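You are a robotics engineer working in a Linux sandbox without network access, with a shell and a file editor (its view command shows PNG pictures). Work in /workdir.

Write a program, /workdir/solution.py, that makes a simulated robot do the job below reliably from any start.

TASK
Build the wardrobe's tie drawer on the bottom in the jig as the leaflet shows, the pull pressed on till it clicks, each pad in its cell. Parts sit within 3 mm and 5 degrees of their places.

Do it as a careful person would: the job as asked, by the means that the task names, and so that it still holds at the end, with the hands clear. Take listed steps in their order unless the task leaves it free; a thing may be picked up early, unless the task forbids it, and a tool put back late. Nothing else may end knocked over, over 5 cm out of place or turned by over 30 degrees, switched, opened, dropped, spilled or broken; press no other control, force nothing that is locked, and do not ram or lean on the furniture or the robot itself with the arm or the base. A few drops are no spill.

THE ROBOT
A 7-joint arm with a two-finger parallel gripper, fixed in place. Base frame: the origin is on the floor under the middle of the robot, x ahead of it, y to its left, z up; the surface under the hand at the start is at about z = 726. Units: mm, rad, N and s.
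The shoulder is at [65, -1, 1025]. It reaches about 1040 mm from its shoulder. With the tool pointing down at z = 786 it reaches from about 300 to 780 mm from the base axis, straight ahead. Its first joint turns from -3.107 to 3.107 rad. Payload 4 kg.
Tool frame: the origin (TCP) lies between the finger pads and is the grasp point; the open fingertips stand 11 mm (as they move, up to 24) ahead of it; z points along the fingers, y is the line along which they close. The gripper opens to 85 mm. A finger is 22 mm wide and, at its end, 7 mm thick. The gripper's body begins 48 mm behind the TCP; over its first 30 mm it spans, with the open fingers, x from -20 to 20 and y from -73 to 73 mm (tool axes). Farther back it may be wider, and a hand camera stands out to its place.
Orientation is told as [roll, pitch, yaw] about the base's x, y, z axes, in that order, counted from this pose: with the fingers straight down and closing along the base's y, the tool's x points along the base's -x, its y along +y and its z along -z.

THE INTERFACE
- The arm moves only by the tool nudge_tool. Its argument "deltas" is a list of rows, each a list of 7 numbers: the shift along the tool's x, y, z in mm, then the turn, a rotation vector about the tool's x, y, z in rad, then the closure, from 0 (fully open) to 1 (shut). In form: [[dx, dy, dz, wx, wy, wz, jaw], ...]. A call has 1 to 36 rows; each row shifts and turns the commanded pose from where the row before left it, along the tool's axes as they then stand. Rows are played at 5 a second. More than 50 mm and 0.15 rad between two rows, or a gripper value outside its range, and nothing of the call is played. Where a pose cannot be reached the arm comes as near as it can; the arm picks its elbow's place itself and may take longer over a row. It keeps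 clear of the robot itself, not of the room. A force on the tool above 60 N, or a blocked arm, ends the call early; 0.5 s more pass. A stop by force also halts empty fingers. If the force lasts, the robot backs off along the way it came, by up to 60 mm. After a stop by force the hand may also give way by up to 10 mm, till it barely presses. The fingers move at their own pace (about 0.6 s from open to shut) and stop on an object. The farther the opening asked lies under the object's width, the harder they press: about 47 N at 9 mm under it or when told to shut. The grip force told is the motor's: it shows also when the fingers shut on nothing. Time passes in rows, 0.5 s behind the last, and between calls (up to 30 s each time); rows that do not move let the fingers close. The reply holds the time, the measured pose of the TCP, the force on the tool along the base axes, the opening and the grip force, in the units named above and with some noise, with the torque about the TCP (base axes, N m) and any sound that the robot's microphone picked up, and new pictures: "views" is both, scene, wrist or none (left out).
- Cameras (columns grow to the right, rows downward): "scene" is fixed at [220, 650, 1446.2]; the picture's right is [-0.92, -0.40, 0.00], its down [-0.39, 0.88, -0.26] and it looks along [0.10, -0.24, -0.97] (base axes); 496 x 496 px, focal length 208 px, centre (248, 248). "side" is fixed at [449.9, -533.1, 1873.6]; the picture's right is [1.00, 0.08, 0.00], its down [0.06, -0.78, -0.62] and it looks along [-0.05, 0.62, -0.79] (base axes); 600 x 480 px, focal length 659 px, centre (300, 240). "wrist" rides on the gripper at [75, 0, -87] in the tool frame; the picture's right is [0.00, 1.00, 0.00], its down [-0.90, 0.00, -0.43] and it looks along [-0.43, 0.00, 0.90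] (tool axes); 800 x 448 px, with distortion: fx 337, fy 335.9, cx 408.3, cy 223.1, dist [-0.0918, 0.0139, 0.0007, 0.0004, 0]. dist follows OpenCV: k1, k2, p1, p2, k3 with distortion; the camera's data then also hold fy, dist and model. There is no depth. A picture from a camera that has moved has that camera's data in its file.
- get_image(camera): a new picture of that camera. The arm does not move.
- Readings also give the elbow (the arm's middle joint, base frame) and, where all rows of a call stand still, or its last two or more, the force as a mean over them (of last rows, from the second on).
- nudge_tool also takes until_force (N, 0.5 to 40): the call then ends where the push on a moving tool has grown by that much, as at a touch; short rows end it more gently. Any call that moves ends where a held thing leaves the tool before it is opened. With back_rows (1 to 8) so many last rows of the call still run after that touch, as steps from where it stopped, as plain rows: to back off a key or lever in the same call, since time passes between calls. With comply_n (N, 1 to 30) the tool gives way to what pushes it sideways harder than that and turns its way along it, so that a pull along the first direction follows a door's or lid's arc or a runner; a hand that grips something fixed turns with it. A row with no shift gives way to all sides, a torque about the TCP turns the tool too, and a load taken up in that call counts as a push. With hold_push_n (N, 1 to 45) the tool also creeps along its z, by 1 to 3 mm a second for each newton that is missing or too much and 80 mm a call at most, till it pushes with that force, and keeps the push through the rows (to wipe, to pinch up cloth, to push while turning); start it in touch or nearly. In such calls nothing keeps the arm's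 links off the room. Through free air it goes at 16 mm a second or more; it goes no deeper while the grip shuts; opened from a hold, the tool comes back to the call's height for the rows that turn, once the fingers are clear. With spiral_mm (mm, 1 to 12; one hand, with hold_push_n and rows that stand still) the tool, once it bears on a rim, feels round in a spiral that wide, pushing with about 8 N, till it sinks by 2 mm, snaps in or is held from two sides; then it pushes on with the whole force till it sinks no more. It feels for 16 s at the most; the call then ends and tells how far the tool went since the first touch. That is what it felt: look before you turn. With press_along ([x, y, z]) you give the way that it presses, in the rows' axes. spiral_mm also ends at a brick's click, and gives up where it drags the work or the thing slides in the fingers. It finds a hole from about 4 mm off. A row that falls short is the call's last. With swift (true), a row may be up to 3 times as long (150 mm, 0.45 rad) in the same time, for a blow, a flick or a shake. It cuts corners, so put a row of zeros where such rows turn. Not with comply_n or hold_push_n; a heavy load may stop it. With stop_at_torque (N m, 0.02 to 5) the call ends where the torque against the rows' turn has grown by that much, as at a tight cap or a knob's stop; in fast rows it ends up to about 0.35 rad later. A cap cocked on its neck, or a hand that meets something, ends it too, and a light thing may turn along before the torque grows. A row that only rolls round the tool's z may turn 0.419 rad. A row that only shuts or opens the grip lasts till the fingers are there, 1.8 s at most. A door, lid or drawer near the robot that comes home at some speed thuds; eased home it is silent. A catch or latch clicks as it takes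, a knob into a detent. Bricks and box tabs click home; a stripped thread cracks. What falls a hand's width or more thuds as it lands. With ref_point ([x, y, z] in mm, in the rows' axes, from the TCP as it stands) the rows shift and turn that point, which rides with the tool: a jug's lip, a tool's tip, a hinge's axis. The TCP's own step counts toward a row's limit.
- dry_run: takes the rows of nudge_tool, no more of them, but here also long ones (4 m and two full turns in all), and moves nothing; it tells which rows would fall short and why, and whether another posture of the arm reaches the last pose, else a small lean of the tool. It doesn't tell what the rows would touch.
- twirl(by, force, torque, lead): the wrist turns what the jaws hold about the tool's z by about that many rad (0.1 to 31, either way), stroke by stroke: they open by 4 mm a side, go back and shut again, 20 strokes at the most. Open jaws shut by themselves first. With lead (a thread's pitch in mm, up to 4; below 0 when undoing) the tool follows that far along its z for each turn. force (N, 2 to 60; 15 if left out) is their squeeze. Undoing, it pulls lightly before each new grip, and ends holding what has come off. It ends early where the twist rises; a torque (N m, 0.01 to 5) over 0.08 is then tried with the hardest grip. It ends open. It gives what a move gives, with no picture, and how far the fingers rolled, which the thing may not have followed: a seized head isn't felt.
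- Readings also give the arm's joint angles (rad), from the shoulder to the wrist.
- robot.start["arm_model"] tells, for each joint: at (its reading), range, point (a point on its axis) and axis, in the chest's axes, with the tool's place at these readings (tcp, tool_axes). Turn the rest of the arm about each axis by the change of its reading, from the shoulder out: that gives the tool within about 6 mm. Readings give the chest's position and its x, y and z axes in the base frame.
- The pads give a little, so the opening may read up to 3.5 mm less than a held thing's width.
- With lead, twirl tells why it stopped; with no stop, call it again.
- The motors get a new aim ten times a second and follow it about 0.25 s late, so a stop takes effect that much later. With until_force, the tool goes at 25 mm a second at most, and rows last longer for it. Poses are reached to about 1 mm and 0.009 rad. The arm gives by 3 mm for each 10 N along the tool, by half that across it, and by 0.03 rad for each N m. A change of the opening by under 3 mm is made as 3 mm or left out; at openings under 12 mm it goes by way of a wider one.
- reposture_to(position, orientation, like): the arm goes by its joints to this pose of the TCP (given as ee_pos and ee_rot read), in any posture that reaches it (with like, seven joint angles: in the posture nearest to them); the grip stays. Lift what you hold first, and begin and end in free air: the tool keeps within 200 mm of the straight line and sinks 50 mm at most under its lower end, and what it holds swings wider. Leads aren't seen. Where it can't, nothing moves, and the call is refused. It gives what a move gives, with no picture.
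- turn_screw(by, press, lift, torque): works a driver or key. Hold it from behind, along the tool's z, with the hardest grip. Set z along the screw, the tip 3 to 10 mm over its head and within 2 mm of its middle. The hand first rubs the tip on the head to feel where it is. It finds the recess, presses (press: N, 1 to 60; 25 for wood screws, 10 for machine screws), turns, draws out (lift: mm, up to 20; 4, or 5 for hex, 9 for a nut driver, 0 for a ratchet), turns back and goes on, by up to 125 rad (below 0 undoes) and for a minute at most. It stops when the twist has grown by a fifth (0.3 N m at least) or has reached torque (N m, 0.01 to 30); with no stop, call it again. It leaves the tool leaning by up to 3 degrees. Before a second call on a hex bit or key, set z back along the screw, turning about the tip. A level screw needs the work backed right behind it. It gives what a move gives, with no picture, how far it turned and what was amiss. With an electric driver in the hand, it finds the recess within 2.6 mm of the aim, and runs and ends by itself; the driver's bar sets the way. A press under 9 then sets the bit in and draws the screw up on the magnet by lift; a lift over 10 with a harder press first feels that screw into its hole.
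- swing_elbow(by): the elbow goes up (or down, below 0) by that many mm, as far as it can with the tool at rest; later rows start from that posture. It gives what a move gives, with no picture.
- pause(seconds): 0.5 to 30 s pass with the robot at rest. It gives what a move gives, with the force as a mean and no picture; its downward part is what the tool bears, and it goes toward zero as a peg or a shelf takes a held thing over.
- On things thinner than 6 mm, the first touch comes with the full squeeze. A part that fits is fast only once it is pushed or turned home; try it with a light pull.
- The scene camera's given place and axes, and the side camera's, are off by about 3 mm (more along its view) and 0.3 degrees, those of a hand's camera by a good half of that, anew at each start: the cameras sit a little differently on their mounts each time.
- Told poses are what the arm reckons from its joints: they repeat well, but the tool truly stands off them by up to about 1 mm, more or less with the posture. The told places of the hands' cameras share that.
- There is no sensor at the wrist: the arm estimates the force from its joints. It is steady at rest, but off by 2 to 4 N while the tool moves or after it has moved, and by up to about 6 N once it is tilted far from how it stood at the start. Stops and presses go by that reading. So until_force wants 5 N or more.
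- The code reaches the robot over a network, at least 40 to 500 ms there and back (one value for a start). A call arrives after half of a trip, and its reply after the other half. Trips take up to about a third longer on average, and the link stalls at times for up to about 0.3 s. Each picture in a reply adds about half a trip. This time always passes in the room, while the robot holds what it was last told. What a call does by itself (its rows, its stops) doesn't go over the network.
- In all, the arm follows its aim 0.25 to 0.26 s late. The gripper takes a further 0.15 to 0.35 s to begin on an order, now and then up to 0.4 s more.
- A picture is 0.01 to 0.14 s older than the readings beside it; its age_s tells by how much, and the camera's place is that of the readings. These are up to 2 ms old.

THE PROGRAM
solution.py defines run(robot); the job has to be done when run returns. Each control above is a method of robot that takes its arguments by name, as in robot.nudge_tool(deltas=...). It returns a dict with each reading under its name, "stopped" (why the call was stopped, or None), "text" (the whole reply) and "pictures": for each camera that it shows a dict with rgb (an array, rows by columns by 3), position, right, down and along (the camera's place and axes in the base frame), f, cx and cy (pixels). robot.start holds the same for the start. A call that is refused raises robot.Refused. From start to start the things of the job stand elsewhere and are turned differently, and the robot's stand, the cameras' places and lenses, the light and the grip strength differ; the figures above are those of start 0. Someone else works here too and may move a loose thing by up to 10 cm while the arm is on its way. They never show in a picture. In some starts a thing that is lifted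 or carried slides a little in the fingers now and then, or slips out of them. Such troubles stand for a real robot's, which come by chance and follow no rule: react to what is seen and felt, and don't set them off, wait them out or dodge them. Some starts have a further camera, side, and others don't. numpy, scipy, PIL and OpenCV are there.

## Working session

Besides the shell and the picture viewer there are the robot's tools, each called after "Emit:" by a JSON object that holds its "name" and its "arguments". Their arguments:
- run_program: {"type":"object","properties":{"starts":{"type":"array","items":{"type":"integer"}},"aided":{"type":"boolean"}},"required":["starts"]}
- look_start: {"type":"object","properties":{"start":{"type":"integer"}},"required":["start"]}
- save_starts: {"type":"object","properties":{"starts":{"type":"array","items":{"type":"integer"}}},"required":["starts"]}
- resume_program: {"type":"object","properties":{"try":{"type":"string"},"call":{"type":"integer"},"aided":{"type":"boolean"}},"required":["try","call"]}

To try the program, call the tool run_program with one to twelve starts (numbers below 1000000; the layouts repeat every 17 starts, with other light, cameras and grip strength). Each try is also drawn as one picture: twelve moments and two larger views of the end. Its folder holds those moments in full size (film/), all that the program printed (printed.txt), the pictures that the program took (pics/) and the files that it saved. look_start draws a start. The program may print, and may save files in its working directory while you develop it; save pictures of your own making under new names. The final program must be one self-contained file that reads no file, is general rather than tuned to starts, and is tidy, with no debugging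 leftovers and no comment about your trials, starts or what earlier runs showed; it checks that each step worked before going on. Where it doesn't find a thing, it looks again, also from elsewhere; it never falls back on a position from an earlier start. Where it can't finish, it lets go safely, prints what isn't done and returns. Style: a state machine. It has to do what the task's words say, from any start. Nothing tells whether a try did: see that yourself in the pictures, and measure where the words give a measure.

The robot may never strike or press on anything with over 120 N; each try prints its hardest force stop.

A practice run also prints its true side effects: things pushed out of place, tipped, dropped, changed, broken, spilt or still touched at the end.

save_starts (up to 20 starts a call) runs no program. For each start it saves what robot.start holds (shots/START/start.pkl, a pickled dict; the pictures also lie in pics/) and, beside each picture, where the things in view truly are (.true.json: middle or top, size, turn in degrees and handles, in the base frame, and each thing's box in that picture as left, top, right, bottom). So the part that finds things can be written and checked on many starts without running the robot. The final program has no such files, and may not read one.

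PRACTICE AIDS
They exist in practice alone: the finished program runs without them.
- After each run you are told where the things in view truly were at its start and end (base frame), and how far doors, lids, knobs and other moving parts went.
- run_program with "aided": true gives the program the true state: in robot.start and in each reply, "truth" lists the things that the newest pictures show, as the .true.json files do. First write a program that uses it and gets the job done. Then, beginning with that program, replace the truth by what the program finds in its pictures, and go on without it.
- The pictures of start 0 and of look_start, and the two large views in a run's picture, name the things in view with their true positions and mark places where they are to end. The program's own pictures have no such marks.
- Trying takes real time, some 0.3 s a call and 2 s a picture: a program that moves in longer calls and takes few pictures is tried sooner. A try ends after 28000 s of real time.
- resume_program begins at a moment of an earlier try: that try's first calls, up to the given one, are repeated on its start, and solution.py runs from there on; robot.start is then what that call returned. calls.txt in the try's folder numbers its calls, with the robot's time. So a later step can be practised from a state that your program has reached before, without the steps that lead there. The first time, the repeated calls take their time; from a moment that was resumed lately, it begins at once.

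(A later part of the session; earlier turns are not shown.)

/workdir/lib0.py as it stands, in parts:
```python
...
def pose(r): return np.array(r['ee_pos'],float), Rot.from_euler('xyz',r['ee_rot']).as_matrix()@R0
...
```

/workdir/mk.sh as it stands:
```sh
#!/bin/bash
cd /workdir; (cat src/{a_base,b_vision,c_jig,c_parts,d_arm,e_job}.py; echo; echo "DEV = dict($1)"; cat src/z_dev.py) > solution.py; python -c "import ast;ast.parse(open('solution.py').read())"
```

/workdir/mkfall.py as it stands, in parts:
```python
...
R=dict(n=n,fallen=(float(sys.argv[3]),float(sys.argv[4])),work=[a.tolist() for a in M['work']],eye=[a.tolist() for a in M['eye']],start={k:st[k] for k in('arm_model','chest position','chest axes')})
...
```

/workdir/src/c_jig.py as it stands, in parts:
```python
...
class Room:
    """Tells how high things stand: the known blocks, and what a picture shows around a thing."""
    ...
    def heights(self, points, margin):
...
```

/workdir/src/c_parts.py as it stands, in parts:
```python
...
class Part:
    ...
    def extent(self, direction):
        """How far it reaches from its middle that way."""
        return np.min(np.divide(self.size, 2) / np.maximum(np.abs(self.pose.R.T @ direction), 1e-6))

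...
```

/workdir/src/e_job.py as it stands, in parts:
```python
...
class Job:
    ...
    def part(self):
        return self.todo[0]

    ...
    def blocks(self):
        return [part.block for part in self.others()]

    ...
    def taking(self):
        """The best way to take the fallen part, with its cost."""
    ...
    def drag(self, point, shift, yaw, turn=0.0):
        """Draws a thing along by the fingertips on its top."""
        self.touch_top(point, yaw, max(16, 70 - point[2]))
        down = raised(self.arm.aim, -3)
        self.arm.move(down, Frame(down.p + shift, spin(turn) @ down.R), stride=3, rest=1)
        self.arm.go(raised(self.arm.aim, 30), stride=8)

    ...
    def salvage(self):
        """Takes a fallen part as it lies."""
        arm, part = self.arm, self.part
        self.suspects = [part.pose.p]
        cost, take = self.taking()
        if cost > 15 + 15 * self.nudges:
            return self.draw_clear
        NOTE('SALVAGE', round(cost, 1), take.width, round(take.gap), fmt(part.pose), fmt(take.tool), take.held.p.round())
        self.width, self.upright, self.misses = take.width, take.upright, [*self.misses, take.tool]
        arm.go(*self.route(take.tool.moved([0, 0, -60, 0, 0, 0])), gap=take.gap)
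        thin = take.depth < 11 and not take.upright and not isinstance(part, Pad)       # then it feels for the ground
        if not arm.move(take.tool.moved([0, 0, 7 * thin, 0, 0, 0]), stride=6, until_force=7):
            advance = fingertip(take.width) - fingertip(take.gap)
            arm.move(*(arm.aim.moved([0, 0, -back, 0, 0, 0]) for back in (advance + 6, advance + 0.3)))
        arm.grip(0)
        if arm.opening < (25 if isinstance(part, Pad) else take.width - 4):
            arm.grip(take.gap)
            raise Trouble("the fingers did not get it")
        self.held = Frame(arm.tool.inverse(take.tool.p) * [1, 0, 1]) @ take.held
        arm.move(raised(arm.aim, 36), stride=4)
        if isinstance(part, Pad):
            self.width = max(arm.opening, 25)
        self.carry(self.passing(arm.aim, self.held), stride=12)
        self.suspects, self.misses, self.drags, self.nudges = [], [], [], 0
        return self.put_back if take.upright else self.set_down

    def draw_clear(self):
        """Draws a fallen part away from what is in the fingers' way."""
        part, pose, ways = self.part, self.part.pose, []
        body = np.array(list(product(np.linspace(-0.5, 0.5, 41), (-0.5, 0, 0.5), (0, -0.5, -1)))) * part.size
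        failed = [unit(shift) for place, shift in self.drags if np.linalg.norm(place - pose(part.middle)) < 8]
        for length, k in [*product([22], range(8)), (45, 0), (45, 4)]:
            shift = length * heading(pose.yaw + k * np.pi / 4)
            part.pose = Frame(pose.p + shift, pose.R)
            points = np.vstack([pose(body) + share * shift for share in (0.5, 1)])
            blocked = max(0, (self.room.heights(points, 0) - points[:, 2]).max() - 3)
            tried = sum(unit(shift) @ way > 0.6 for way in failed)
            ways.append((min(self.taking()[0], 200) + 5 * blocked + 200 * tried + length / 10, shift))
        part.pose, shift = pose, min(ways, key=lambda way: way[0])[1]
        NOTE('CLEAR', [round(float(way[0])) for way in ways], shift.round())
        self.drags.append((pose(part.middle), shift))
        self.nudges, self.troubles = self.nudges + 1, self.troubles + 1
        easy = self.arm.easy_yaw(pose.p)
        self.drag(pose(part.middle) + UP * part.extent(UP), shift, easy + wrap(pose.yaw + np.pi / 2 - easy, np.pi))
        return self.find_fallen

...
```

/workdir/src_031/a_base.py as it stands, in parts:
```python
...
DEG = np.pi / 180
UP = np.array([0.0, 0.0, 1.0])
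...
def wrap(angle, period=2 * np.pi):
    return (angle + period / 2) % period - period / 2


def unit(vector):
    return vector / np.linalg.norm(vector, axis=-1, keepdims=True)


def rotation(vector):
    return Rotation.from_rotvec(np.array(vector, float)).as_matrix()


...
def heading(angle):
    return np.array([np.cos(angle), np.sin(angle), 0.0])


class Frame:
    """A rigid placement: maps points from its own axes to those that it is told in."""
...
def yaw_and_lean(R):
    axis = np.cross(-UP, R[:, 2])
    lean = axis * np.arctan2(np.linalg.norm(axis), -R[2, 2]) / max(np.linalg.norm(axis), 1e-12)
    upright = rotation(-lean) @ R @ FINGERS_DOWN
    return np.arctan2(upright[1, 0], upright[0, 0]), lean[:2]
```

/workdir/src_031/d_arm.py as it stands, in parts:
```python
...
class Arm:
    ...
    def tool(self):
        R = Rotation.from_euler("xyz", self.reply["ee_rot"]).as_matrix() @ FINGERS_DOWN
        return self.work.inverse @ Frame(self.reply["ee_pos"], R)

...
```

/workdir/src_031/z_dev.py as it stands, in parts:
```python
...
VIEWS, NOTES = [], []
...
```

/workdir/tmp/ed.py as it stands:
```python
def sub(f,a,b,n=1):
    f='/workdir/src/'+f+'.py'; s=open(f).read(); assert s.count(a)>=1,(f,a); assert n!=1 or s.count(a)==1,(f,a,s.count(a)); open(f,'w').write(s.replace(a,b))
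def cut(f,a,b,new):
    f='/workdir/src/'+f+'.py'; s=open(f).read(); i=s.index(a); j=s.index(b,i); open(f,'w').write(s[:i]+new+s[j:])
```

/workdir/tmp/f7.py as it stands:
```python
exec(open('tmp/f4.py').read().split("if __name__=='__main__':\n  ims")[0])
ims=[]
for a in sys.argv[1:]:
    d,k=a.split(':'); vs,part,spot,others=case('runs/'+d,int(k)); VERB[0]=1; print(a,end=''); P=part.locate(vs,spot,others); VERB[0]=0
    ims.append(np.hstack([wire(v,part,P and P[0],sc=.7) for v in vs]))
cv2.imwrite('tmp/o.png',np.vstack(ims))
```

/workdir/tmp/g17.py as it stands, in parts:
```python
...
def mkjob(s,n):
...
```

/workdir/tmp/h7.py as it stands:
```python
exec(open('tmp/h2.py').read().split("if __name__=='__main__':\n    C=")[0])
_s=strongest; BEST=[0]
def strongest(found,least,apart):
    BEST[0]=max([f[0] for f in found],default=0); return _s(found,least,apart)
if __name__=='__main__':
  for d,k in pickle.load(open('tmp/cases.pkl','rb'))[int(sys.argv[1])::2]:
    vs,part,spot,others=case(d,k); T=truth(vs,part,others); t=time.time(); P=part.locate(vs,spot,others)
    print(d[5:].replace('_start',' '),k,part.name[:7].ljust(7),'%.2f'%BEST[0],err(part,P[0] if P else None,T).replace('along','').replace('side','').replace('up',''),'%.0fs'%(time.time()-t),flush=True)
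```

```bash
cd /workdir && python tmp/h8.py; grep -n "FALLEN\|SALVAGE\|CLEAR\|TROUBLE" runs/032_start180/notes.txt | cut -c1-170 | head -50
```

```text
(100, 101, 102, 104) 3.01 (-310.88 4.61 32.79 | -45.24 45.15 -81.55) 58
(110, 112, 113, 114) 3.03 (-310.83 4.62 33.14 | -45.48 45.31 -81.46) 58
(148, 149, 150, 152) 2.02 [] []
(178, 179, 181, 182) 3.04 (-19.33 5.60 5.57 | -72.12 65.61 -64.89) 91
negative right side 2.67
negative back 2.27
negative near long divider 3.26
negative left short divider 3.25
022_start84 0 1.99 (array([  2.3, -11. ,  41.3]), 146, 180) [-125.  229.  -16.]
022_start84 1 1.43 (array([ 2. , -3.9, 19.5]), 130, 180) [-125.  229.  -16.]
022_start84 2 0.90 [] [-125.  229.  -16.]
022_start85 0 2.57 (array([ 1.6, -1.2, -7. ]), 168, 167) [243.  36.  -0.]
022_start85 1 2.79 [] []
022_start85 2 2.82 [] []
022_start87 2 2.87 (array([ 2.4, -2.4,  0.6]), 0, 0) [-268.  127.  -16.]
022_start89 2 2.55 [] []
022_start89 3 1.01 [] []
022_start89 4 2.50 [] []
023_start100 0 2.83 (array([ 3.4, -1. ,  0.9]), 2, 0) [-36. -59.  42.]
023_start100 1 2.93 (array([-1.3, -1.6,  1.9]), 0, 0) [-303.  -23.  -10.]
023_start101 0 2.07 (array([  8.4, -11.4,  27.3]), 170, 180) [-145.  223.  -17.]
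023_start101 1 0.20 [] [-145.  223.  -17.]
023_start101 2 1.13 [] [-145.  223.  -17.]
023_start91 0 0.54 [] [152.  55.  23.]
023_start91 1 1.05 [] [152.  55.  23.]
023_start91 2 1.46 (array([-113. ,  163.2,   21.4]), 81, 54) [152.  55.  23.]
023_start92 0 2.68 (array([-0.9, -2.2, -1.1]), 179, 180) [-100.  170.  -16.]
023_start92 1 2.52 (array([ 0.5, -0.7, -0.8]), 180, 180) [-281.    0.  -10.]
023_start92 2 2.63 (array([ 2. , -1.9,  1.9]), 179, 180) [-280.   -0.  -10.]
023_start93 0 2.40 (array([2.1, 1.9, 1.2]), 10, 0) [ 69. -22.  41.]
023_start93 1 2.62 (array([-2.6,  2.7, -1.3]), 0, 0) [-291.   10.  -10.]
023_start94 0 1.96 (array([ 2.1, -1.1,  2.4]), 7, 11) [-55.  64.  48.]
023_start94 1 2.90 (array([-1.2,  2.5,  2. ]), 0, 0) [-274.   -3.  -10.]
023_start95 0 2.77 (array([-3. ,  0.2,  0.7]), 2, 0) [-116.   39.   53.]
023_start95 1 2.87 (array([-2. ,  1.1,  1.6]), 0, 0) [-283.    4.  -10.]
023_start96 0 2.21 (array([ 1.8,  3.2, -2.1]), 1, 0) [-22.  10.  40.]
023_start96 1 2.86 (array([-0.4,  2.5,  2.4]), 3, 0) [-280.  -21.  -11.]
023_start97 0 2.90 (array([-2.3, -2.9, -0.5]), 1, 0) [-73. -35.  41.]
023_start97 1 2.67 (array([-2.3,  3. , -1.2]), 0, 0) [-283.    2.  -10.]
023_start98 0 1.54 (array([ 4.4, -5.8, 12.4]), 0, 0) [-26. 215. -16.]
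023_start98 1 1.29 [] [-28. 214. -16.]
023_start99 0 2.91 (array([-3.6, -1.5, -0.3]), 0, 0) [-104.   69.   53.]
023_start99 1 2.88 (array([ 1.9, -1.4,  1.8]), 2, 0) [-276.   -3.  -10.]
154:TROUBLE the hand was stopped on its way (forced: the held thing left the tool)
174:FALLEN [-324.   -6.    0.]
178:CLEAR [79, 58, 138, 57, 66, 17, 17, 17, 68, 68] [-22.  -0.   0.]
192:FALLEN [-310.    6.    0.]
195:SALVAGE 27.8 60 76 (-310.46 5.90 32.55 | -45.21 45.13 -81.49) (-346.50 5.85 33.60 | 109.08 109.23 31.35) [ 0. 30. 20.]
201:TROUBLE the fingers did not get it
215:FALLEN [-310.    6.    0.]
218:SALVAGE 27.6 60 76 (-310.40 7.25 33.02 | -45.24 44.89 -81.58) (-346.47 22.11 33.93 | 108.87 109.30 31.51) [-15.  30.  20.]
224:TROUBLE the fingers did not get it
238:FALLEN [-310.    7.    0.]
241:SALVAGE 29.0 60 76 (-310.39 9.32 32.76 | -45.03 45.22 -81.52) (-346.42 39.38 33.83 | 109.20 109.01 31.34) [-30.  30.  20.]
247:TROUBLE the fingers did not get it
261:FALLEN [-310.    9.    0.]
264:SALVAGE 29.4 60 76 (-310.38 11.00 32.62 | -45.01 44.83 -81.63) (-346.40 -19.07 33.51 | 108.84 109.06 31.64) [30. 30. 20.]
270:TROUBLE the fingers did not get it
284:FALLEN [-310.   11.    0.]
288:CLEAR [93, 58, 138, 58, 66, 218, 218, 218, 68, 69] [16. 16.  0.]
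302:FALLEN [-310.   13.    0.]
305:SALVAGE 30.9 60 76 (-310.47 13.42 32.74 | -45.15 44.71 -81.65) (-346.38 -56.75 33.89 | 108.72 109.23 31.68) [70. 30. 20.]
311:TROUBLE the fingers did not get it
325:FALLEN [-310.   13.    0.]
328:SALVAGE 36.1 60 76 (-310.43 14.32 32.83 | -44.85 45.12 -81.56) (-346.49 -0.59 33.69 | 109.13 108.85 31.48) [15. 30. 20.]
334:TROUBLE the fingers did not get it
348:FALLEN [-310.   14.    0.]
351:SALVAGE 35.2 60 76 (-310.49 15.95 32.81 | -45.24 45.21 -81.53) (-346.54 -112.05 33.94 | 109.18 109.20 31.27) [128.  30.  20.]
357:TROUBLE the fingers did not get it
371:FALLEN [-310.   16.    0.]
374:SALVAGE 37.0 60 76 (-310.37 16.37 32.84 | -45.11 45.07 -81.56) (-346.43 46.35 33.81 | 109.05 109.12 31.43) [-30.  30.  20.]
380:TROUBLE the fingers did not get it
394:FALLEN [-310.   16.    0.]
397:SALVAGE 40.0 60 76 (-310.43 17.44 32.77 | -44.89 44.94 -81.55) (-346.42 -52.57 33.54 | 108.94 108.96 31.60) [70. 30. 20.]
403:TROUBLE the fingers did not get it
417:FALLEN [-310.   17.    0.]
420:SALVAGE 27.5 60 76 (-310.47 20.40 33.24 | -45.25 45.05 -81.53) (-344.04 141.30 29.86 | 108.71 123.80 59.18) [-116.   30.  -38.]
426:TROUBLE the fingers did not get it
440:FALLEN [-310.   20.    0.]
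443:SALVAGE 12.6 60 76 (-310.51 24.37 32.89 | -44.87 44.68 -81.63) (-342.54 146.63 26.79 | 108.25 123.56 59.54) [-116.   30.  -41.]
463:FALLEN [-245.   -0.    0.]
467:CLEAR [-7, -7, -7, -7, -7, 11, -11, 11, -5, -5] [-22.  -0.   0.]
```

```bash
cd /workdir && sed -n '174,203p;440,480p' runs/032_start180/notes.txt | cut -c1-230; python tmp/f7.py 032_start180:1
```

```text
FALLEN [-324.   -6.    0.]
candidate 2.94 (-310.42 5.76 32.38 | -45.07 44.90 -81.60)
## salvage front
## draw_clear front
CLEAR [79, 58, 138, 57, 66, 17, 17, 17, 68, 68] [-22.  -0.   0.]
  t=153.1 [-335.6    5.9   94.7] yaw -0.1 [-0.2 -0.1] off [0.2 0.2 1. ] F [ 0. -2.  0.] M [ 0.2  -0.01  0.14] op 0.0 39.9 J [ 0.8  0.7 -0. ]  
  t=156.2 [-336.3    6.    54.8] yaw 0.0 [-0.1 -0. ] off [-0.5  0.3 12.6] F [ 1. -0.  3.] M [0.2  0.29 0.11] op 0.0 40.4 J [ 0.8  0.8 -0. ] {'until_force': 6} stopped in row 12: the force on the tool changed by as much  stopped in
  t=159.3 [-358.     5.5   51.7] yaw -0.1 [-0.2 -0.1] off [-0.2 -0.2 -0.1] F [ 1. -2.  1.] M [ 0.45  0.22 -0.  ] op 0.0 39.7 J [ 0.8  0.8 -0. ]  
  t=160.8 [-358.1    5.2   81.8] yaw -0.1 [-0.2 -0.1] off [-0.3 -0.5  0. ] F [ 1. -2.  1.] M [0.13 0.04 0.01] op 0.0 40.0 J [ 0.8  0.8 -0. ]  
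## find_fallen front
  t=164.1 [-273.8  -29.8  189.8] yaw -44.7 [17.3 17.7] off [0.2 0.4 0.3] F [-1. -2.  2.] M [ 0.05 -0.33  0.08] op 84.7 0.1 J [0.9 0.3 0.1]  
  view 24
  t=165.8 [-305.  -139.8  189.8] yaw -44.6 [17.4 17.7] off [0.2 0.2 0.3] F [ 1. -3.  2.] M [0.41 0.03 0.01] op 84.7 0.0 J [1.4 0.2 0.3]  
  view 25
  t=168.1 [-164.5    2.8  189.4] yaw -44.6 [17.3 17.8] off [ 0.1  0.7 -0.1] F [ 1. -1.  2.] M [ 0.08 -0.1   0.17] op 84.7 0.0 J [0.5 0.2 0.1]  
  view 26
  t=169.9 [-324.1   18.7  189.4] yaw -44.6 [17.3 17.7] off [-0.4 -0.3 -0.1] F [ 0. -3.  1.] M [ 0.37 -0.15 -0.15] op 84.7 0.1 J [1.  0.4 0.2]  
  view 27
FALLEN [-310.    6.    0.]
candidate 3.06 (-310.46 5.90 32.55 | -45.21 45.13 -81.49)
## salvage front
SALVAGE 27.8 60 76 (-310.46 5.90 32.55 | -45.21 45.13 -81.49) (-346.50 5.85 33.60 | 109.08 109.23 31.35) [ 0. 30. 20.]
  t=186.9 [-378.3    5.6   84.9] yaw -89.9 [ -0.1 -31.9] off [ 0.1 -0.2  0.4] F [-2. -1.  1.] M [ 0.38 -0.06 -0.01] op 76.0 0.0 J [1.2 1.2 0.6]  
  t=190.4 [-345.8    6.3   34. ] yaw -90.0 [  0. -32.] off [-3.   0.5  6.3] F [ 1. -2.  2.] M [ 0.22 -0.03  0.15] op 76.3 1.1 J [1.2 1.2 0.6] {'until_force': 7} stopped in row 12: the force on the tool changed by as much  stopped 
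  t=191.9 [-349.3    4.9   38.1] yaw -89.8 [ -0.  -31.9] off [-0.6 -1.4 -0.5] F [-0. -0.  2.] M [-0.01 -0.05  0.04] op 76.0 0.0 J [1.2 1.2 0.6]  
  t=193.6 [-351.1    5.1   43. ] yaw -89.7 [ -0.  -32.3] off [-2.4 -1.2  4.4] F [ 0. -2. 10.] M [0.08 0.34 0.04] op 0.0 37.2 J [1.2 1.2 0.6]  
  t=195.7 [-351.1    5.4   42.7] yaw -89.8 [ -0.2 -32.3] off [-2.4 -0.9  4.1] F [-0. -1. -0.] M [0.07 0.07 0.04] op 76.3 0.0 J [1.2 1.2 0.6]  
TROUBLE the fingers did not get it
## recover front
  t=196.6 [-351.1    5.4   42.8] yaw -89.8 [ -0.2 -32.3] off [-2.4 -0.9  4.2] F [-0. -1. -0.] M [0.07 0.06 0.04] op 76.3 0.0 J [1.2 1.2 0.6]  
FALLEN [-310.   20.    0.]
candidate 3.01 (-310.51 24.37 32.89 | -44.87 44.68 -81.63)
## salvage front
SALVAGE 12.6 60 76 (-310.51 24.37 32.89 | -44.87 44.68 -81.63) (-342.54 146.63 26.79 | 108.25 123.56 59.54) [-116.   30.  -41.]
  t=594.4 [-371.   121.4   72.4] yaw -82.5 [ 26.5 -30.5] off [ 0.7  0.2 -0.2] F [-0. -1.  1.] M [ 0.24 -0.1   0.24] op 76.3 0.0 J [1.4 1.4 1.2]  
  t=597.5 [-342.1  147.2   27.1] yaw -82.4 [ 26.6 -30.6] off [0.4 0.6 0.3] F [-1.  1.  3.] M [-0.11 -0.38  0.19] op 76.3 1.3 J [1.3 1.4 1.1] {'until_force': 7} 
  t=599.3 [-342.6  146.    26.4] yaw -82.3 [ 26.4 -30.4] off [-0.1 -0.6 -0.4] F [ 1. -3.  1.] M [ 0.22 -0.19  0.52] op 60.0 49.3 J [1.3 1.4 1.1]  
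  t=601.8 [-342.3  146.5   63. ] yaw -82.7 [ 26.4 -30.4] off [ 0.2 -0.1  0.2] F [-1. -2. -2.] M [ 0.48 -0.38  0.08] op 60.0 49.4 J [1.3 1.4 1.2]  
  t=603.7 [-342.3  146.4  115.8] yaw -82.7 [ 26.4 -30.4] off [ 0.2 -0.2  0.6] F [-0. -2. -2.] M [ 0.38 -0.12  0.08] op 60.0 49.8 J [1.3 1.3 1.2]  
## set_down front
  t=607.0 [-244.   121.4   44.8] yaw -90.0 [25.1  0.1] off [ 1.  -0.3 -0. ] F [ 0. -1. -2.] M [ 0.31 -0.22  0.09] op 60.0 49.3 J [1.2 0.9 0.8]  
  t=609.0 [-244.5  122.5   23.5] yaw -90.1 [25.2  0.3] off [ 0.5  0.8 11.7] F [ 0. -1. -1.] M [ 0.26 -0.08  0.14] op 60.0 49.3 J [1.2 0.9 0.7] {'until_force': 7} stopped in row 7: the force on the tool changed by as much a stopped
  t=610.3 [-244.5  121.3   23.5] yaw -90.0 [24.9  0. ] off [ 0.5 -0.4  0. ] F [ 1. -1. -1.] M [-0.05 -0.08  0.1 ] op 76.3 0.1 J [1.2 0.9 0.7]  
  t=611.4 [-245.1  108.5   50.7] yaw -90.1 [24.9  0.1] off [-0.1 -0.5  0. ] F [-1. -3.  1.] M [ 0.26 -0.19  0.01] op 76.3 0.0 J [1.2 0.9 0.8]  
## find_fallen front
  t=614.7 [-211.8  -40.6  188.8] yaw -49.9 [19.2 16.4] off [ 0.2 -1.5 -0.7] F [-0. -1.  0.] M [0.12 0.09 0.04] op 85.3 0.0 J [1.4 0.2 0.8]  
  view 72
  t=616.6 [-252.5 -146.3  188.7] yaw -50.0 [19.2 16.4] off [ 0.4 -0.6 -0.8] F [-0. -2. -0.] M [ 0.3  -0.27  0.01] op 85.3 0.0 J [2.2 0.2 1.2]  
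  view 73
  t=619.3 [-99.8 -17.  188.8] yaw -50.0 [19.1 16.3] off [ 0.3 -0.3 -0.7] F [-1. -2.  0.] M [ 0.09 -0.39 -0.03] op 85.3 0.0 J [1.  0.1 0.8]  
  view 74
  t=621.2 [-257.    13.7  188.8] yaw -50.0 [19.1 16.3] off [ 0.2 -0.6 -0.7] F [-0. -2.  1.] M [ 0.27 -0.17 -0.06] op 85.3 0.1 J [1.3 0.3 0.7]  
  view 75
FALLEN [-245.   -0.    0.]
candidate 3.04 (-214.58 -1.22 7.87 | -69.36 69.11 -69.39)
## salvage front
## draw_clear front
CLEAR [-7, -7, -7, -7, -7, 11, -11, 11, -5, -5] [-22.  -0.   0.]
  t=646.2 [-244.1   -1.8   93. ] yaw -0.1 [0.2 0.1] off [ 0.5 -0.5 -0.7] F [ 0. -3.  0.] M [0.29 0.06 0.04] op 0.0 40.1 J [1.  0.6 0.5]  
  t=650.3 [-245.1   -1.4   37.9] yaw -0.1 [0.1 0.1] off [-0.5 -0.1  5.4] F [-1. -2.  1.] M [ 0.26 -0.36  0.3 ] op 0.0 39.8 J [1.  0.7 0.4] {'until_force': 6} stopped in row 16: the force on the tool changed by as much  stopped in 
  t=653.4 [-266.6   -0.6   37.8] yaw -0.1 [0.3 0.1] off [0.  0.6 2.9] F [-1. -2.  6.] M [ 0.42 -0.29 -0.01] op 0.0 39.6 J [1.  0.8 0.4]  
  t=654.8 [-266.    -1.6   65.1] yaw -0.1 [0.2 0.1] off [ 0.6 -0.4  0.2] F [-1. -2.  0.] M [ 0.2  -0.1  -0.13] op 0.0 40.3 J [1.  0.7 0.4]  
## finish front
  t=658.8 [  0.5 -32.3 172.4] yaw -80.3 [14.7  2.7] off [ 0.3 -1.1  0.1] F [ 1. -2.  0.] M [0.31 0.11 0.17] op 85.3 0.1 J [1.2 0.1 1.2]  
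  view 76
HOME left side (0.23 -0.91 -0.02 | -0.00 -0.00 -0.17) [0.85 0.87]
HOME right side (-0.35 0.27 -0.00 | -0.00 0.00 0.05) [0.88 1.  ]
032_start180:1      candidate 3.06 (-310.51 5.94 32.55 | -45.21 45.07 -81.51)
```

View /workdir/tmp/o.png

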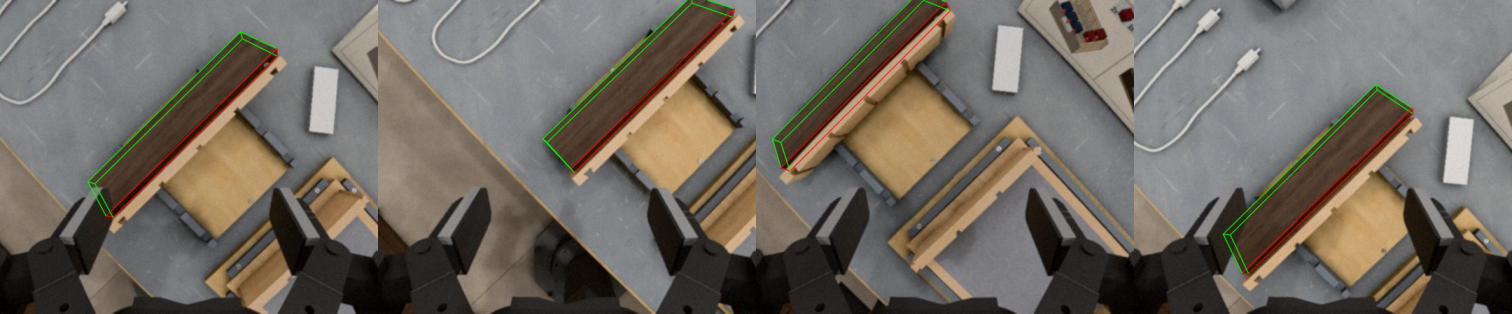

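```bash
cd /workdir && cat mkfall.py; cat tmp/ed.py; grep -n "" runs/032_start180/calls.txt | sed -n '1,3p'; grep -n "FORCED" -A6 runs/032_start180/notes.txt | cut -c1-150; awk '$0 ~ /13[0-9]\.[0-9]/' runs/032_start180/calls.txt | head -20
```

```text
# usage: mkfall.py DEVRUN N x y "extra" : resume build that begins by looking for part N fallen near x, y
import sys,pickle,subprocess
t,n=sys.argv[1],int(sys.argv[2]); M=pickle.load(open(f'runs/{t}/views.pkl','rb'))[-1]; st=M['start']
R=dict(n=n,fallen=(float(sys.argv[3]),float(sys.argv[4])),work=[a.tolist() for a in M['work']],eye=[a.tolist() for a in M['eye']],start={k:st[k] for k in('arm_model','chest position','chest axes')})
subprocess.run(['./mk.sh',f'resume={R!r}, until={n+1}, {sys.argv[5]}'])
def sub(f,a,b,n=1):
    f='/workdir/src/'+f+'.py'; s=open(f).read(); assert s.count(a)>=1,(f,a); assert n!=1 or s.count(a)==1,(f,a,s.count(a)); open(f,'w').write(s.replace(a,b))
def cut(f,a,b,new):
    f='/workdir/src/'+f+'.py'; s=open(f).read(); i=s.index(a); j=s.index(b,i); open(f,'w').write(s[:i]+new+s[j:])
1:1 1.1 s nudge_tool
2:2 9.7 s reposture_to
3:3 10.6 s nudge_tool
152:FORCED front 2 17
153-  t=115.0 [-324.    -6.8  147.7] yaw -82.5 [0.2 0. ] off [-349.    65.2    0.2] F [ 1. -2.  2.] M [ 0.26 -0.06  0.02] op 0.0 39.7 J [1.  0.6 0.2] 
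154-TROUBLE the hand was stopped on its way (forced: the held thing left the tool)
155-## recover front
156-  t=115.8 [-324.1   -6.8  147.7] yaw -82.5 [0.2 0. ] off [-0.1  0.   0. ] F [ 1. -2.  1.] M [ 0.26 -0.07  0.01] op 0.0 40.2 J [1.  0.6 0.2]  
157-DROP (-323.95 -5.79 144.72 | -0.04 -0.05 -82.53)
158-  t=117.1 [-324.1   -6.8  147.7] yaw -82.5 [0.2 0. ] off [-0.1  0.   0. ] F [ 1. -2.  2.] M [ 0.27 -0.06  0.01] op 6.1 0.1 J [1.  0.6 0.2]  
```

```bash
cd /workdir && grep -n " 11[4-9]\.[0-9] s\| 12[0-2]\.[0-9] s" runs/032_start180/calls.txt; python - <<'E'
exec(open('tmp/ed.py').read())
cut('e_job','''        failed = [unit(shift) for place, shift in self.drags''','''        part.pose, shift = pose, min(ways''','''        failed = [unit(shift) for place, shift in self.drags if np.linalg.norm(place - pose(part.middle)) < 8]

        def sunk(shift):
            return np.maximum(0, self.room.heights(pose(body) + shift, 0) - pose(body)[:, 2]).max()

        for length, k in [*product([22], range(8)), (45, 0), (45, 4)]:
            shift = length * heading(pose.yaw + k * np.pi / 4)
            part.pose = Frame(pose.p + shift, pose.R)
            blocked = max(0, max(sunk(shift / 2), sunk(shift)) - max(3, sunk(0)))
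            tried = sum(unit(shift) @ way > 0.6 for way in failed)
            ways.append((min(self.taking()[0], 200) + 5 * blocked + 200 * tried + length / 10, shift))
''')
sub('e_job','if cost > 15 + 15 * self.nudges:','if cost > 15 + 15 * self.nudges - 10 * len(self.misses):')
E
cat tmp/g17.py; cat tmp/h9.py
```

```text
67:67 115.0 s nudge_tool
68:68 115.8 s nudge_tool
69:69 117.1 s nudge_tool
70:70 118.2 s nudge_tool
71:71 120.1 s nudge_tool
import pickle,sys,json,glob,time
exec(open('solution.py').read()); np.set_printoptions(suppress=True)
def mkjob(s,n):
    st=pickle.load(open(f'shots/{s}/start.pkl','rb')); T=[]
    for f in glob.glob(f'shots/{s}/pics/*.true.json'):
        for t in json.load(open(f))['things']:
            if not any(t['centre']==u['centre'] for u in T): T.append(t)
    b=[t for t in T if t['name']=='long divider']; J=Frame.level(*np.mean([t['centre'][:2] for t in b],0),741,(b[0]['yaw']-90)*DEG).moved([-210,0,0,0,0,0])
    class R: start=st
    job=Job(R); job.arm.work_in(J); job.built,job.todo=job.todo[:n],job.todo[n:]
    for p in job.built: p.pose=p.home
    return job
if __name__=='__main__':
  for s in range(17):
    job=mkjob(s,9); p=job.part; out=''; t=time.time()
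    for x,y,z,yaw in ((-280,0,-5,90),(-280,0,-5,0),(-280,0,-5,45),(-280,0,-5,135)):
        p.pose=p.flipped(Frame.level(x,y,z,yaw*DEG)); job.room=Room(job.blocks()); c,k=job.taking()
        if k is None: out+=' | none'; continue
        c2,tool=job.laying(k.held,k.gap); q=tool@k.held
        out+=' | %4.0f t%3.0f y%4.0f'%(c,q.tilt/DEG,yaw_and_lean(tool.R)[0]/DEG)
    print(s,out,'%.1fs'%(time.time()-t))
exec(open('tmp/g17.py').read().split("if __name__")[0])
for s in (2,7,13):
  job=mkjob(s,2); p=job.part; job.room=Room(job.blocks())
  for x in (-212,-215,-220,-225,-230,-234,-237):
    p.trestle=(x,0,2,0); p.pose=Frame(R=rotation([np.pi/2,0,0])); p.pose=next(p.layings(Frame()))[0]
    c,k=job.taking(); 
    w=[t for t in p.takes() if not t.upright and 8<t.depth<12 and abs(t.tool.R[2,2])>.9][0]
    print(s,x,'%.1f'%c,k.upright,k.depth,round(np.linalg.norm(yaw_and_lean(k.tool.R)[1])/DEG),k.held.p.round(),'width overlap',[job.room.overlap(w.tool,g,0).max().round(1) for g in (60,68,76)])
```

```bash
cd /workdir && ./mk.sh "" && cat > tmp/j1.py <<'E'
exec(open('tmp/g17.py').read().split("if __name__")[0])
for s in (2,7,10,13,16):
  job=mkjob(s,2); p=job.part; job.room=Room(job.blocks()); job.drag=lambda *a:None
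  p.pose=Frame((-310.46,5.9,32.55),rotation(np.array([-45.21,45.13,-81.49])*DEG)); t=time.time()
  c,k=job.taking(); job.draw_clear(); print(s,round(c),NOTES[-1],'%.0fs'%(time.time()-t))
  for dy in (-45,-22,22,45):
    p.pose=Frame((-310.46,5.9+dy,32.55),p.pose.R); c,k=job.taking(); print('    ',dy,round(c),k.upright,k.depth,k.held.p.round(),(yaw_and_lean(k.tool.R)[1]/DEG).round())
E
python tmp/j1.py
```

```text
2 36 CLEAR [20, -2, 78, -2, 42, 5, -2, 5, 9, 44] [16. 16.  0.] 10s
     -45 4 False 12.243228060940742 [116.  30.  68.] [ 26. -30.]
     -22 18 False 5 [116.  30.  75.] [ 26. -30.]
     22 40 False 5 [-0. 30. 21.] [ 26. -30.]
     45 40 False 5 [ 0. 30. 21.] [ 26. -30.]
7 36 CLEAR [20, -2, 78, -2, 42, 5, -2, 5, 9, 44] [16. 16.  0.] 13s
     -45 4 False 12.243228060940742 [116.  30.  68.] [ 26. -30.]
     -22 18 False 5 [116.  30.  75.] [ 26. -30.]
     22 40 False 5 [-0. 30. 21.] [ 26. -30.]
     45 40 False 5 [ 0. 30. 21.] [ 26. -30.]
10 28 CLEAR [20, -2, 78, -2, 7, -2, -2, -2, 9, 9] [16. 16.  0.] 11s
     -45 4 False 12.243228060940742 [116.  30.  68.] [ 26. -30.]
     -22 18 False 5 [116.  30.  75.] [ 26. -30.]
     22 4 False 12.243228060940742 [-116.   30.  -41.] [ 26. -30.]
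     45 4 False 12.243228060940742 [-116.   30.  -41.] [ 26. -30.]
13 28 CLEAR [20, -2, 78, -2, 7, -2, -2, -2, 9, 9] [16. 16.  0.] 8s
     -45 4 False 12.243228060940742 [116.  30.  68.] [ 26. -30.]
     -22 18 False 5 [116.  30.  75.] [ 26. -30.]
     22 5 False 12.243228060940742 [-116.   30.  -41.] [ 26. -30.]
     45 5 False 12.243228060940742 [-116.   30.  -41.] [ 26. -30.]
16 48 CLEAR [20, 6, 86, 3, 50, 46, 1, 6, 9, 62] [-22.  -0.   0.] 18s
     -45 4 False 12.243228060940742 [116.  30.  68.] [ 26. -30.]
     -22 18 False 5 [116.  30.  75.] [ 26. -30.]
     22 48 False 5 [116.  30.  75.] [ 26. -30.]
     45 57 True 10 [15.  0. 14.] [-0.  8.]
```

```bash
cd /workdir && python - <<'E'
exec(open('tmp/ed.py').read())
sub('e_job','''            return np.maximum(0, self.room.heights(pose(body) + shift, 0) - pose(body)[:, 2]).max()
''','''            return np.maximum(0, self.room.heights(pose(body) + shift, 0) - pose(body)[:, 2] - 3).sum()
''')
sub('e_job','blocked = max(0, max(sunk(shift / 2), sunk(shift)) - max(3, sunk(0)))','blocked = np.clip(max(sunk(shift / 2), sunk(shift)) - sunk(0), 0, 150)')
sub('e_job','200) + 5 * blocked + 200','200) + blocked + 200')
E
./mk.sh "" && python tmp/j1.py | grep CLEAR; python mkfall.py 032_start180 2 -324 -6 ""
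```

```text
2 36 CLEAR [20, 53, 148, 30, 42, 5, -2, 5, 9, 44] [-22.  -0.   0.] 16s
7 36 CLEAR [20, 53, 148, 30, 42, 5, -2, 5, 9, 44] [-22.  -0.   0.] 15s
10 28 CLEAR [20, 53, 148, 30, 7, -2, -2, -2, 9, 9] [-22.  -0.   0.] 8s
13 28 CLEAR [20, 53, 148, 30, 7, -2, -2, -2, 9, 9] [-22.  -0.   0.] 10s
16 48 CLEAR [20, 61, 156, 34, 50, 46, 1, 6, 9, 62] [-22.  -0.   0.] 18s
```

Emit:
{"name": "resume_program", "arguments": {"try": "032_start180", "call": 70, "aided": true}}

```text
start 180: the program ran to its end; ended at 821 s after 168 calls; force stops 0; side effects: none; picture: runs/033_start180/film.png
truly, at the start (base frame, mm): drawer side middle [415.0, 260.0, 755.0], turned -90.0 degrees; drawer side middle [415.0, 310.0, 755.0], turned 90.0 degrees; beech drawer back middle [415.0, 360.0, 759.0], turned -180.0 degrees; walnut drawer front middle [415.0, 410.0, 765.0], turned -180.0 degrees; long divider middle [415.0, -140.0, 753.0], turned 0.0 degrees; long divider middle [415.0, -170.0, 753.0], turned 0.0 degrees; short divider middle [415.0, -200.0, 753.0], turned 0.0 degrees; short divider middle [415.0, -230.0, 753.0], turned 0.0 degrees; short divider middle [415.0, -260.0, 753.0], turned 0.0 degrees; watch cushion middle [392.0, -405.0, 737.0], turned -85.0 degrees; watch cushion middle [291.0, -326.0, 737.0], turned -122.0 degrees; watch cushion middle [693.0, -178.0, 737.0], turned -15.0 degrees; ring pad middle [507.0, -340.0, 735.0], turned -138.0 degrees; ring pad middle [590.0, -147.0, 735.0], turned -51.0 degrees; edge pull middle [583.0, 278.0, 725.0], turned -140.0 degrees; drawer bottom middle [415.0, 55.0, 736.0], turned -90.0 degrees
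truly, at the end (base frame, mm): drawer side middle [415.0, 176.0, 761.0], turned -90.0 degrees; drawer side middle [414.0, -64.0, 761.0], turned 90.0 degrees; beech drawer back middle [415.0, 357.0, 760.0], turned -180.0 degrees; walnut drawer front middle [426.0, 391.0, 758.0], turned -180.0 degrees; long divider middle [415.0, -140.0, 753.0], turned 0.0 degrees; long divider middle [415.0, -170.0, 753.0], turned 0.0 degrees; short divider middle [415.0, -200.0, 753.0], turned 0.0 degrees; short divider middle [415.0, -230.0, 753.0], turned 0.0 degrees; short divider middle [415.0, -260.0, 753.0], turned 0.0 degrees; watch cushion middle [392.0, -405.0, 737.0], turned -85.0 degrees; watch cushion middle [291.0, -326.0, 737.0], turned -122.0 degrees; watch cushion middle [693.0, -178.0, 737.0], turned -15.0 degrees; ring pad middle [507.0, -340.0, 735.0], turned -138.0 degrees; ring pad middle [590.0, -147.0, 735.0], turned -51.0 degrees; edge pull middle [583.0, 278.0, 725.0], turned -140.0 degrees; drawer bottom middle [414.0, 56.0, 736.0], turned -90.0 degrees
front: the fingers did not get it
front: the fingers did not get it
front: the fingers did not get it
front: the fingers did not get it
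front: it does not stand anywhere
front: it does not stand anywhere
front: the fingers did not get it
Not done: front, back, near long divider, far long divider, left short divider, middle short divider, right short divider, pull, left watch cushion, middle watch cushion, right watch cushion, near ring pad, far ring pad
```

```bash
cd /workdir && grep -n "FALLEN\|SALVAGE\|CLEAR\|TROUBLE" runs/033_start180/notes.txt | cut -c1-170 | head -50; grep -A5 CLEAR runs/033_start180/notes.txt | cut -c1-170 | head -50
```

```text
12:FALLEN [-324.   -6.    0.]
16:CLEAR [20, 46, 148, 24, 7, -2, -2, -2, 9, 9] [-22.  -0.   0.]
30:FALLEN [-310.    6.    0.]
33:SALVAGE 28.3 60 76 (-310.44 6.90 32.39 | -45.07 44.77 -81.63) (-346.49 6.78 33.23 | 108.78 109.14 31.66) [ 0. 30. 20.]
39:TROUBLE the fingers did not get it
53:FALLEN [-310.    7.    0.]
57:CLEAR [45, 38, 148, 8, 7, 198, 198, 198, 9, 9] [ 0. 22.  0.]
71:FALLEN [-310.    8.    0.]
74:SALVAGE 29.0 60 76 (-310.35 7.78 32.43 | -45.24 44.90 -81.56) (-346.37 -7.36 33.44 | 108.87 109.31 31.50) [15. 30. 20.]
80:TROUBLE the fingers did not get it
94:FALLEN [-310.    8.    0.]
98:CLEAR [39, 65, 148, 222, 207, 398, 198, 199, 11, 209] [  0. -45.   0.]
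112:FALLEN [-310.   11.    0.]
115:SALVAGE 28.7 60 76 (-310.25 10.21 32.63 | -45.08 44.81 -81.61) (-346.32 25.09 33.46 | 108.81 109.16 31.63) [-15.  30.  20.]
121:TROUBLE the fingers did not get it
135:FALLEN [-310.   10.    0.]
138:SALVAGE 28.2 60 76 (-310.49 10.78 33.09 | -45.14 45.13 -81.53) (-346.54 40.76 34.10 | 109.10 109.14 31.37) [-30.  30.  20.]
144:TROUBLE the fingers did not get it
158:FALLEN [-310.   11.    0.]
162:CLEAR [244, 259, 148, 219, 207, 399, 198, 398, 211, 209] [22.  0.  0.]
176:FALLEN [-311.   12.    0.]
286:TROUBLE it does not stand anywhere
300:FALLEN [0. 0. 0.]
310:FALLEN [-311.   12.    0.]
320:FALLEN [205. -67.   0.]
424:TROUBLE it does not stand anywhere
438:FALLEN [0. 0. 0.]
448:FALLEN [-311.   12.    0.]
451:SALVAGE 32.7 60 76 (-309.87 11.84 32.07 | -46.45 46.06 -81.13) (-345.75 -58.31 34.27 | 109.82 110.27 30.18) [70. 30. 20.]
457:TROUBLE the fingers did not get it
471:FALLEN [-310.   12.    0.]
475:CLEAR [246, 472, 348, 432, 207, 399, 198, 398, 214, 209] [-22.  -0.   0.]
CLEAR [20, 46, 148, 24, 7, -2, -2, -2, 9, 9] [-22.  -0.   0.]
  t=154.2 [-335.2    6.    93.2] yaw 0.3 [-0.4 -0.1] off [ 0.7  0.2 -0.5] F [-0. -1.  2.] M [ 0.07 -0.05  0.16] op 0.0 36.4 J [ 0.8  0.7 -0. ]  
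  t=157.4 [-337.1    5.9   54.3] yaw 0.3 [-0.5 -0. ] off [-1.2  0.1 11.7] F [-2. -2.  2.] M [ 0.1  -0.   -0.12] op 0.0 36.2 J [ 0.8  0.8 -0. ] {'until_force': 6} stopped 
  t=160.5 [-357.9    5.3   51.1] yaw 0.3 [-0.4 -0.1] off [-0.  -0.5 -0.2] F [ 0. -2.  1.] M [ 0.25 -0.14 -0.05] op 0.0 35.9 J [ 0.8  0.8 -0. ]  
  t=162.0 [-358.8    6.    81.4] yaw 0.3 [-0.4 -0. ] off [-0.9  0.2  0.1] F [-0. -2.  0.] M [ 0.25 -0.01 -0.17] op 0.0 36.1 J [ 0.8  0.8 -0. ]  
## find_fallen front
--
CLEAR [45, 38, 148, 8, 7, 198, 198, 198, 9, 9] [ 0. 22.  0.]
  t=239.0 [-336.7    7.8   93. ] yaw 0.0 [-0.1  0.2] off [-0.8  0.2 -0.7] F [-1. -2.  1.] M [ 0.28 -0.21 -0.08] op 0.0 40.5 J [0.9 0.7 0.2]  
  t=242.2 [-337.3    8.3   53.9] yaw 0.0 [-0.2  0.2] off [-1.4  0.7 10.8] F [-1. -2.  2.] M [ 0.23  0.18 -0.11] op 0.0 40.1 J [0.9 0.8 0.1] {'until_force': 6} stopped in 
  t=245.2 [-338.    29.5   53.5] yaw 0.2 [-0.1  0.3] off [-2.2 -0.1  2.6] F [-2. -3.  5.] M [-0.02 -0.11 -0.1 ] op 0.0 39.2 J [0.9 0.8 0.1]  
  t=246.7 [-336.1   30.2   81.2] yaw 0.0 [-0.   0.1] off [-0.3  0.6  0.3] F [-0. -1.  1.] M [ 0.28 -0.1  -0.02] op 0.0 39.9 J [0.9 0.8 0.1]  
## find_fallen front
--
CLEAR [39, 65, 148, 222, 207, 398, 198, 199, 11, 209] [  0. -45.   0.]
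  t=326.0 [-335.6   11.3   93.4] yaw -0.2 [0.2 0.2] off [ 0.3  0.1 -0.3] F [-0. -3. -0.] M [ 0.44 -0.05 -0.04] op 0.0 40.2 J [1.  0.8 0.3]  
  t=329.1 [-336.7   11.7   54.7] yaw -0.2 [0.2 0.2] off [-0.8  0.5 12.1] F [-0. -2.  1.] M [ 0.36 -0.13  0.02] op 0.0 40.7 J [1.  0.8 0.3] {'until_force': 6} stopped in r
  t=333.6 [-337.1  -31.7   54.1] yaw -0.1 [0.5 0.5] off [-1.3  2.1  2.4] F [-1.  2.  4.] M [ 0.14  0.06 -0.06] op 0.0 39.9 J [1.1 0.8 0.3]  
  t=335.1 [-335.2  -33.8   81.3] yaw -0.2 [0.2 0.2] off [ 0.6  0.  -0.4] F [ 0. -1. -1.] M [-0.   -0.06 -0.05] op 0.0 39.6 J [1.1 0.7 0.3]  
## find_fallen front
--
CLEAR [244, 259, 148, 219, 207, 399, 198, 398, 211, 209] [22.  0.  0.]
  t=443.3 [-336.4   11.7   92.9] yaw -0.1 [ 0.3 -0. ] off [-0.5  0.  -0.8] F [ 0. -1.  0.] M [ 0.15 -0.16  0.15] op 0.0 40.2 J [1.1 0.8 0.5]  
  t=446.5 [-336.9   11.9   54.3] yaw -0.3 [ 0.3 -0. ] off [-1.   0.2 11.6] F [-2. -1.  2.] M [ 0.04 -0.16  0.03] op 0.0 39.5 J [1.1 0.8 0.5] {'until_force': 6} stopped in
  t=449.6 [-328.1   11.1   59.2] yaw 0.5 [0.4 1.5] off [-14.2  -0.6   7.9] F [-16.  -3.   9.] M [ 0.1   0.13 -0.12] op 0.0 40.3 J [1.1 0.8 0.4]  
  t=451.1 [-314.2   12.    81.3] yaw -0.0 [ 0.2 -0. ] off [-0.3  0.3 -0. ] F [-0. -2.  1.] M [ 0.23 -0.05  0.07] op 0.0 39.8 J [1.1 0.8 0.5]  
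## find_fallen front
--
CLEAR [246, 472, 348, 432, 207, 399, 198, 398, 214, 209] [-22.  -0.   0.]
  t=808.8 [-335.6   12.5   92.7] yaw -0.1 [0.  0.2] off [ 0.2  0.6 -1. ] F [-0. -1.  2.] M [ 0.15 -0.    0.01] op 0.0 39.8 J [ 0.7  0.8 -0.1]  
  t=811.9 [-336.7   12.8   54.3] yaw -0.1 [-0.1  0.2] off [-0.9  0.9 12. ] F [ 0. -1.  2.] M [0.23 0.12 0.03] op 0.0 40.2 J [ 0.7  0.8 -0.1] {'until_force': 6} stopped in
  t=815.0 [-357.8   12.4   51.5] yaw -0.1 [0.  0.2] off [0.  0.4 0.2] F [ 0. -1. -0.] M [-0.03  0.    0.1 ] op 0.0 40.1 J [ 0.8  0.8 -0.1]  
  t=816.5 [-358.1   12.5   81.6] yaw -0.1 [0.  0.2] off [-0.3  0.5  0.3] F [-0. -1. -0.] M [ 0.17 -0.23 -0.03] op 0.0 40.0 J [ 0.8  0.8 -0.1]  
## finish front
```

```bash
cd /workdir && python - <<'E'
exec(open('tmp/ed.py').read())
sub('e_job','''        self.drag(pose(part.middle) + UP * part.extent(UP), shift, easy + wrap(pose.yaw + np.pi / 2 - easy, np.pi))
''','''        downhill = part.middle * np.clip(4 * pose.R[2, 2], -1, 1) * (abs(pose.R[2, 1]) > 0.7)       # or it is wedged in
        self.drag(pose(part.middle + downhill) + UP * part.extent(UP), shift, easy + wrap(pose.yaw + np.pi / 2 - easy, np.pi))
''')
E
python mkfall.py 032_start180 2 -324 -6 ""
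```

```text
(no output)
```

Emit:
{"name": "resume_program", "arguments": {"try": "032_start180", "call": 70, "aided": true}}

```text
start 180: the program ran to its end; ended at 762 s after 159 calls; force stops 0; side effects: none; picture: runs/034_start180/film.png
truly, at the start (base frame, mm): drawer side middle [415.0, 260.0, 755.0], turned -90.0 degrees; drawer side middle [415.0, 310.0, 755.0], turned 90.0 degrees; beech drawer back middle [415.0, 360.0, 759.0], turned -180.0 degrees; walnut drawer front middle [415.0, 410.0, 765.0], turned -180.0 degrees; long divider middle [415.0, -140.0, 753.0], turned 0.0 degrees; long divider middle [415.0, -170.0, 753.0], turned 0.0 degrees; short divider middle [415.0, -200.0, 753.0], turned 0.0 degrees; short divider middle [415.0, -230.0, 753.0], turned 0.0 degrees; short divider middle [415.0, -260.0, 753.0], turned 0.0 degrees; watch cushion middle [392.0, -405.0, 737.0], turned -85.0 degrees; watch cushion middle [291.0, -326.0, 737.0], turned -122.0 degrees; watch cushion middle [693.0, -178.0, 737.0], turned -15.0 degrees; ring pad middle [507.0, -340.0, 735.0], turned -138.0 degrees; ring pad middle [590.0, -147.0, 735.0], turned -51.0 degrees; edge pull middle [583.0, 278.0, 725.0], turned -140.0 degrees; drawer bottom middle [415.0, 55.0, 736.0], turned -90.0 degrees
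truly, at the end (base frame, mm): drawer side middle [415.0, 176.0, 761.0], turned -90.0 degrees; drawer side middle [414.0, -64.0, 761.0], turned 90.0 degrees; beech drawer back middle [415.0, 357.0, 760.0], turned -180.0 degrees; walnut drawer front middle [425.0, 391.0, 758.0], turned -180.0 degrees; long divider middle [415.0, -140.0, 753.0], turned 0.0 degrees; long divider middle [415.0, -170.0, 753.0], turned 0.0 degrees; short divider middle [415.0, -200.0, 753.0], turned 0.0 degrees; short divider middle [415.0, -230.0, 753.0], turned 0.0 degrees; short divider middle [415.0, -260.0, 753.0], turned 0.0 degrees; watch cushion middle [392.0, -405.0, 737.0], turned -85.0 degrees; watch cushion middle [291.0, -326.0, 737.0], turned -122.0 degrees; watch cushion middle [693.0, -178.0, 737.0], turned -15.0 degrees; ring pad middle [507.0, -340.0, 735.0], turned -138.0 degrees; ring pad middle [590.0, -147.0, 735.0], turned -51.0 degrees; edge pull middle [583.0, 278.0, 725.0], turned -140.0 degrees; drawer bottom middle [414.0, 56.0, 736.0], turned -90.0 degrees
front: it does not stand anywhere
front: the fingers did not get it
front: the fingers did not get it
front: the fingers did not get it
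front: the fingers did not get it
front: the fingers did not get it
front: it does not stand anywhere
Not done: front, back, near long divider, far long divider, left short divider, middle short divider, right short divider, pull, left watch cushion, middle watch cushion, right watch cushion, near ring pad, far ring pad
```

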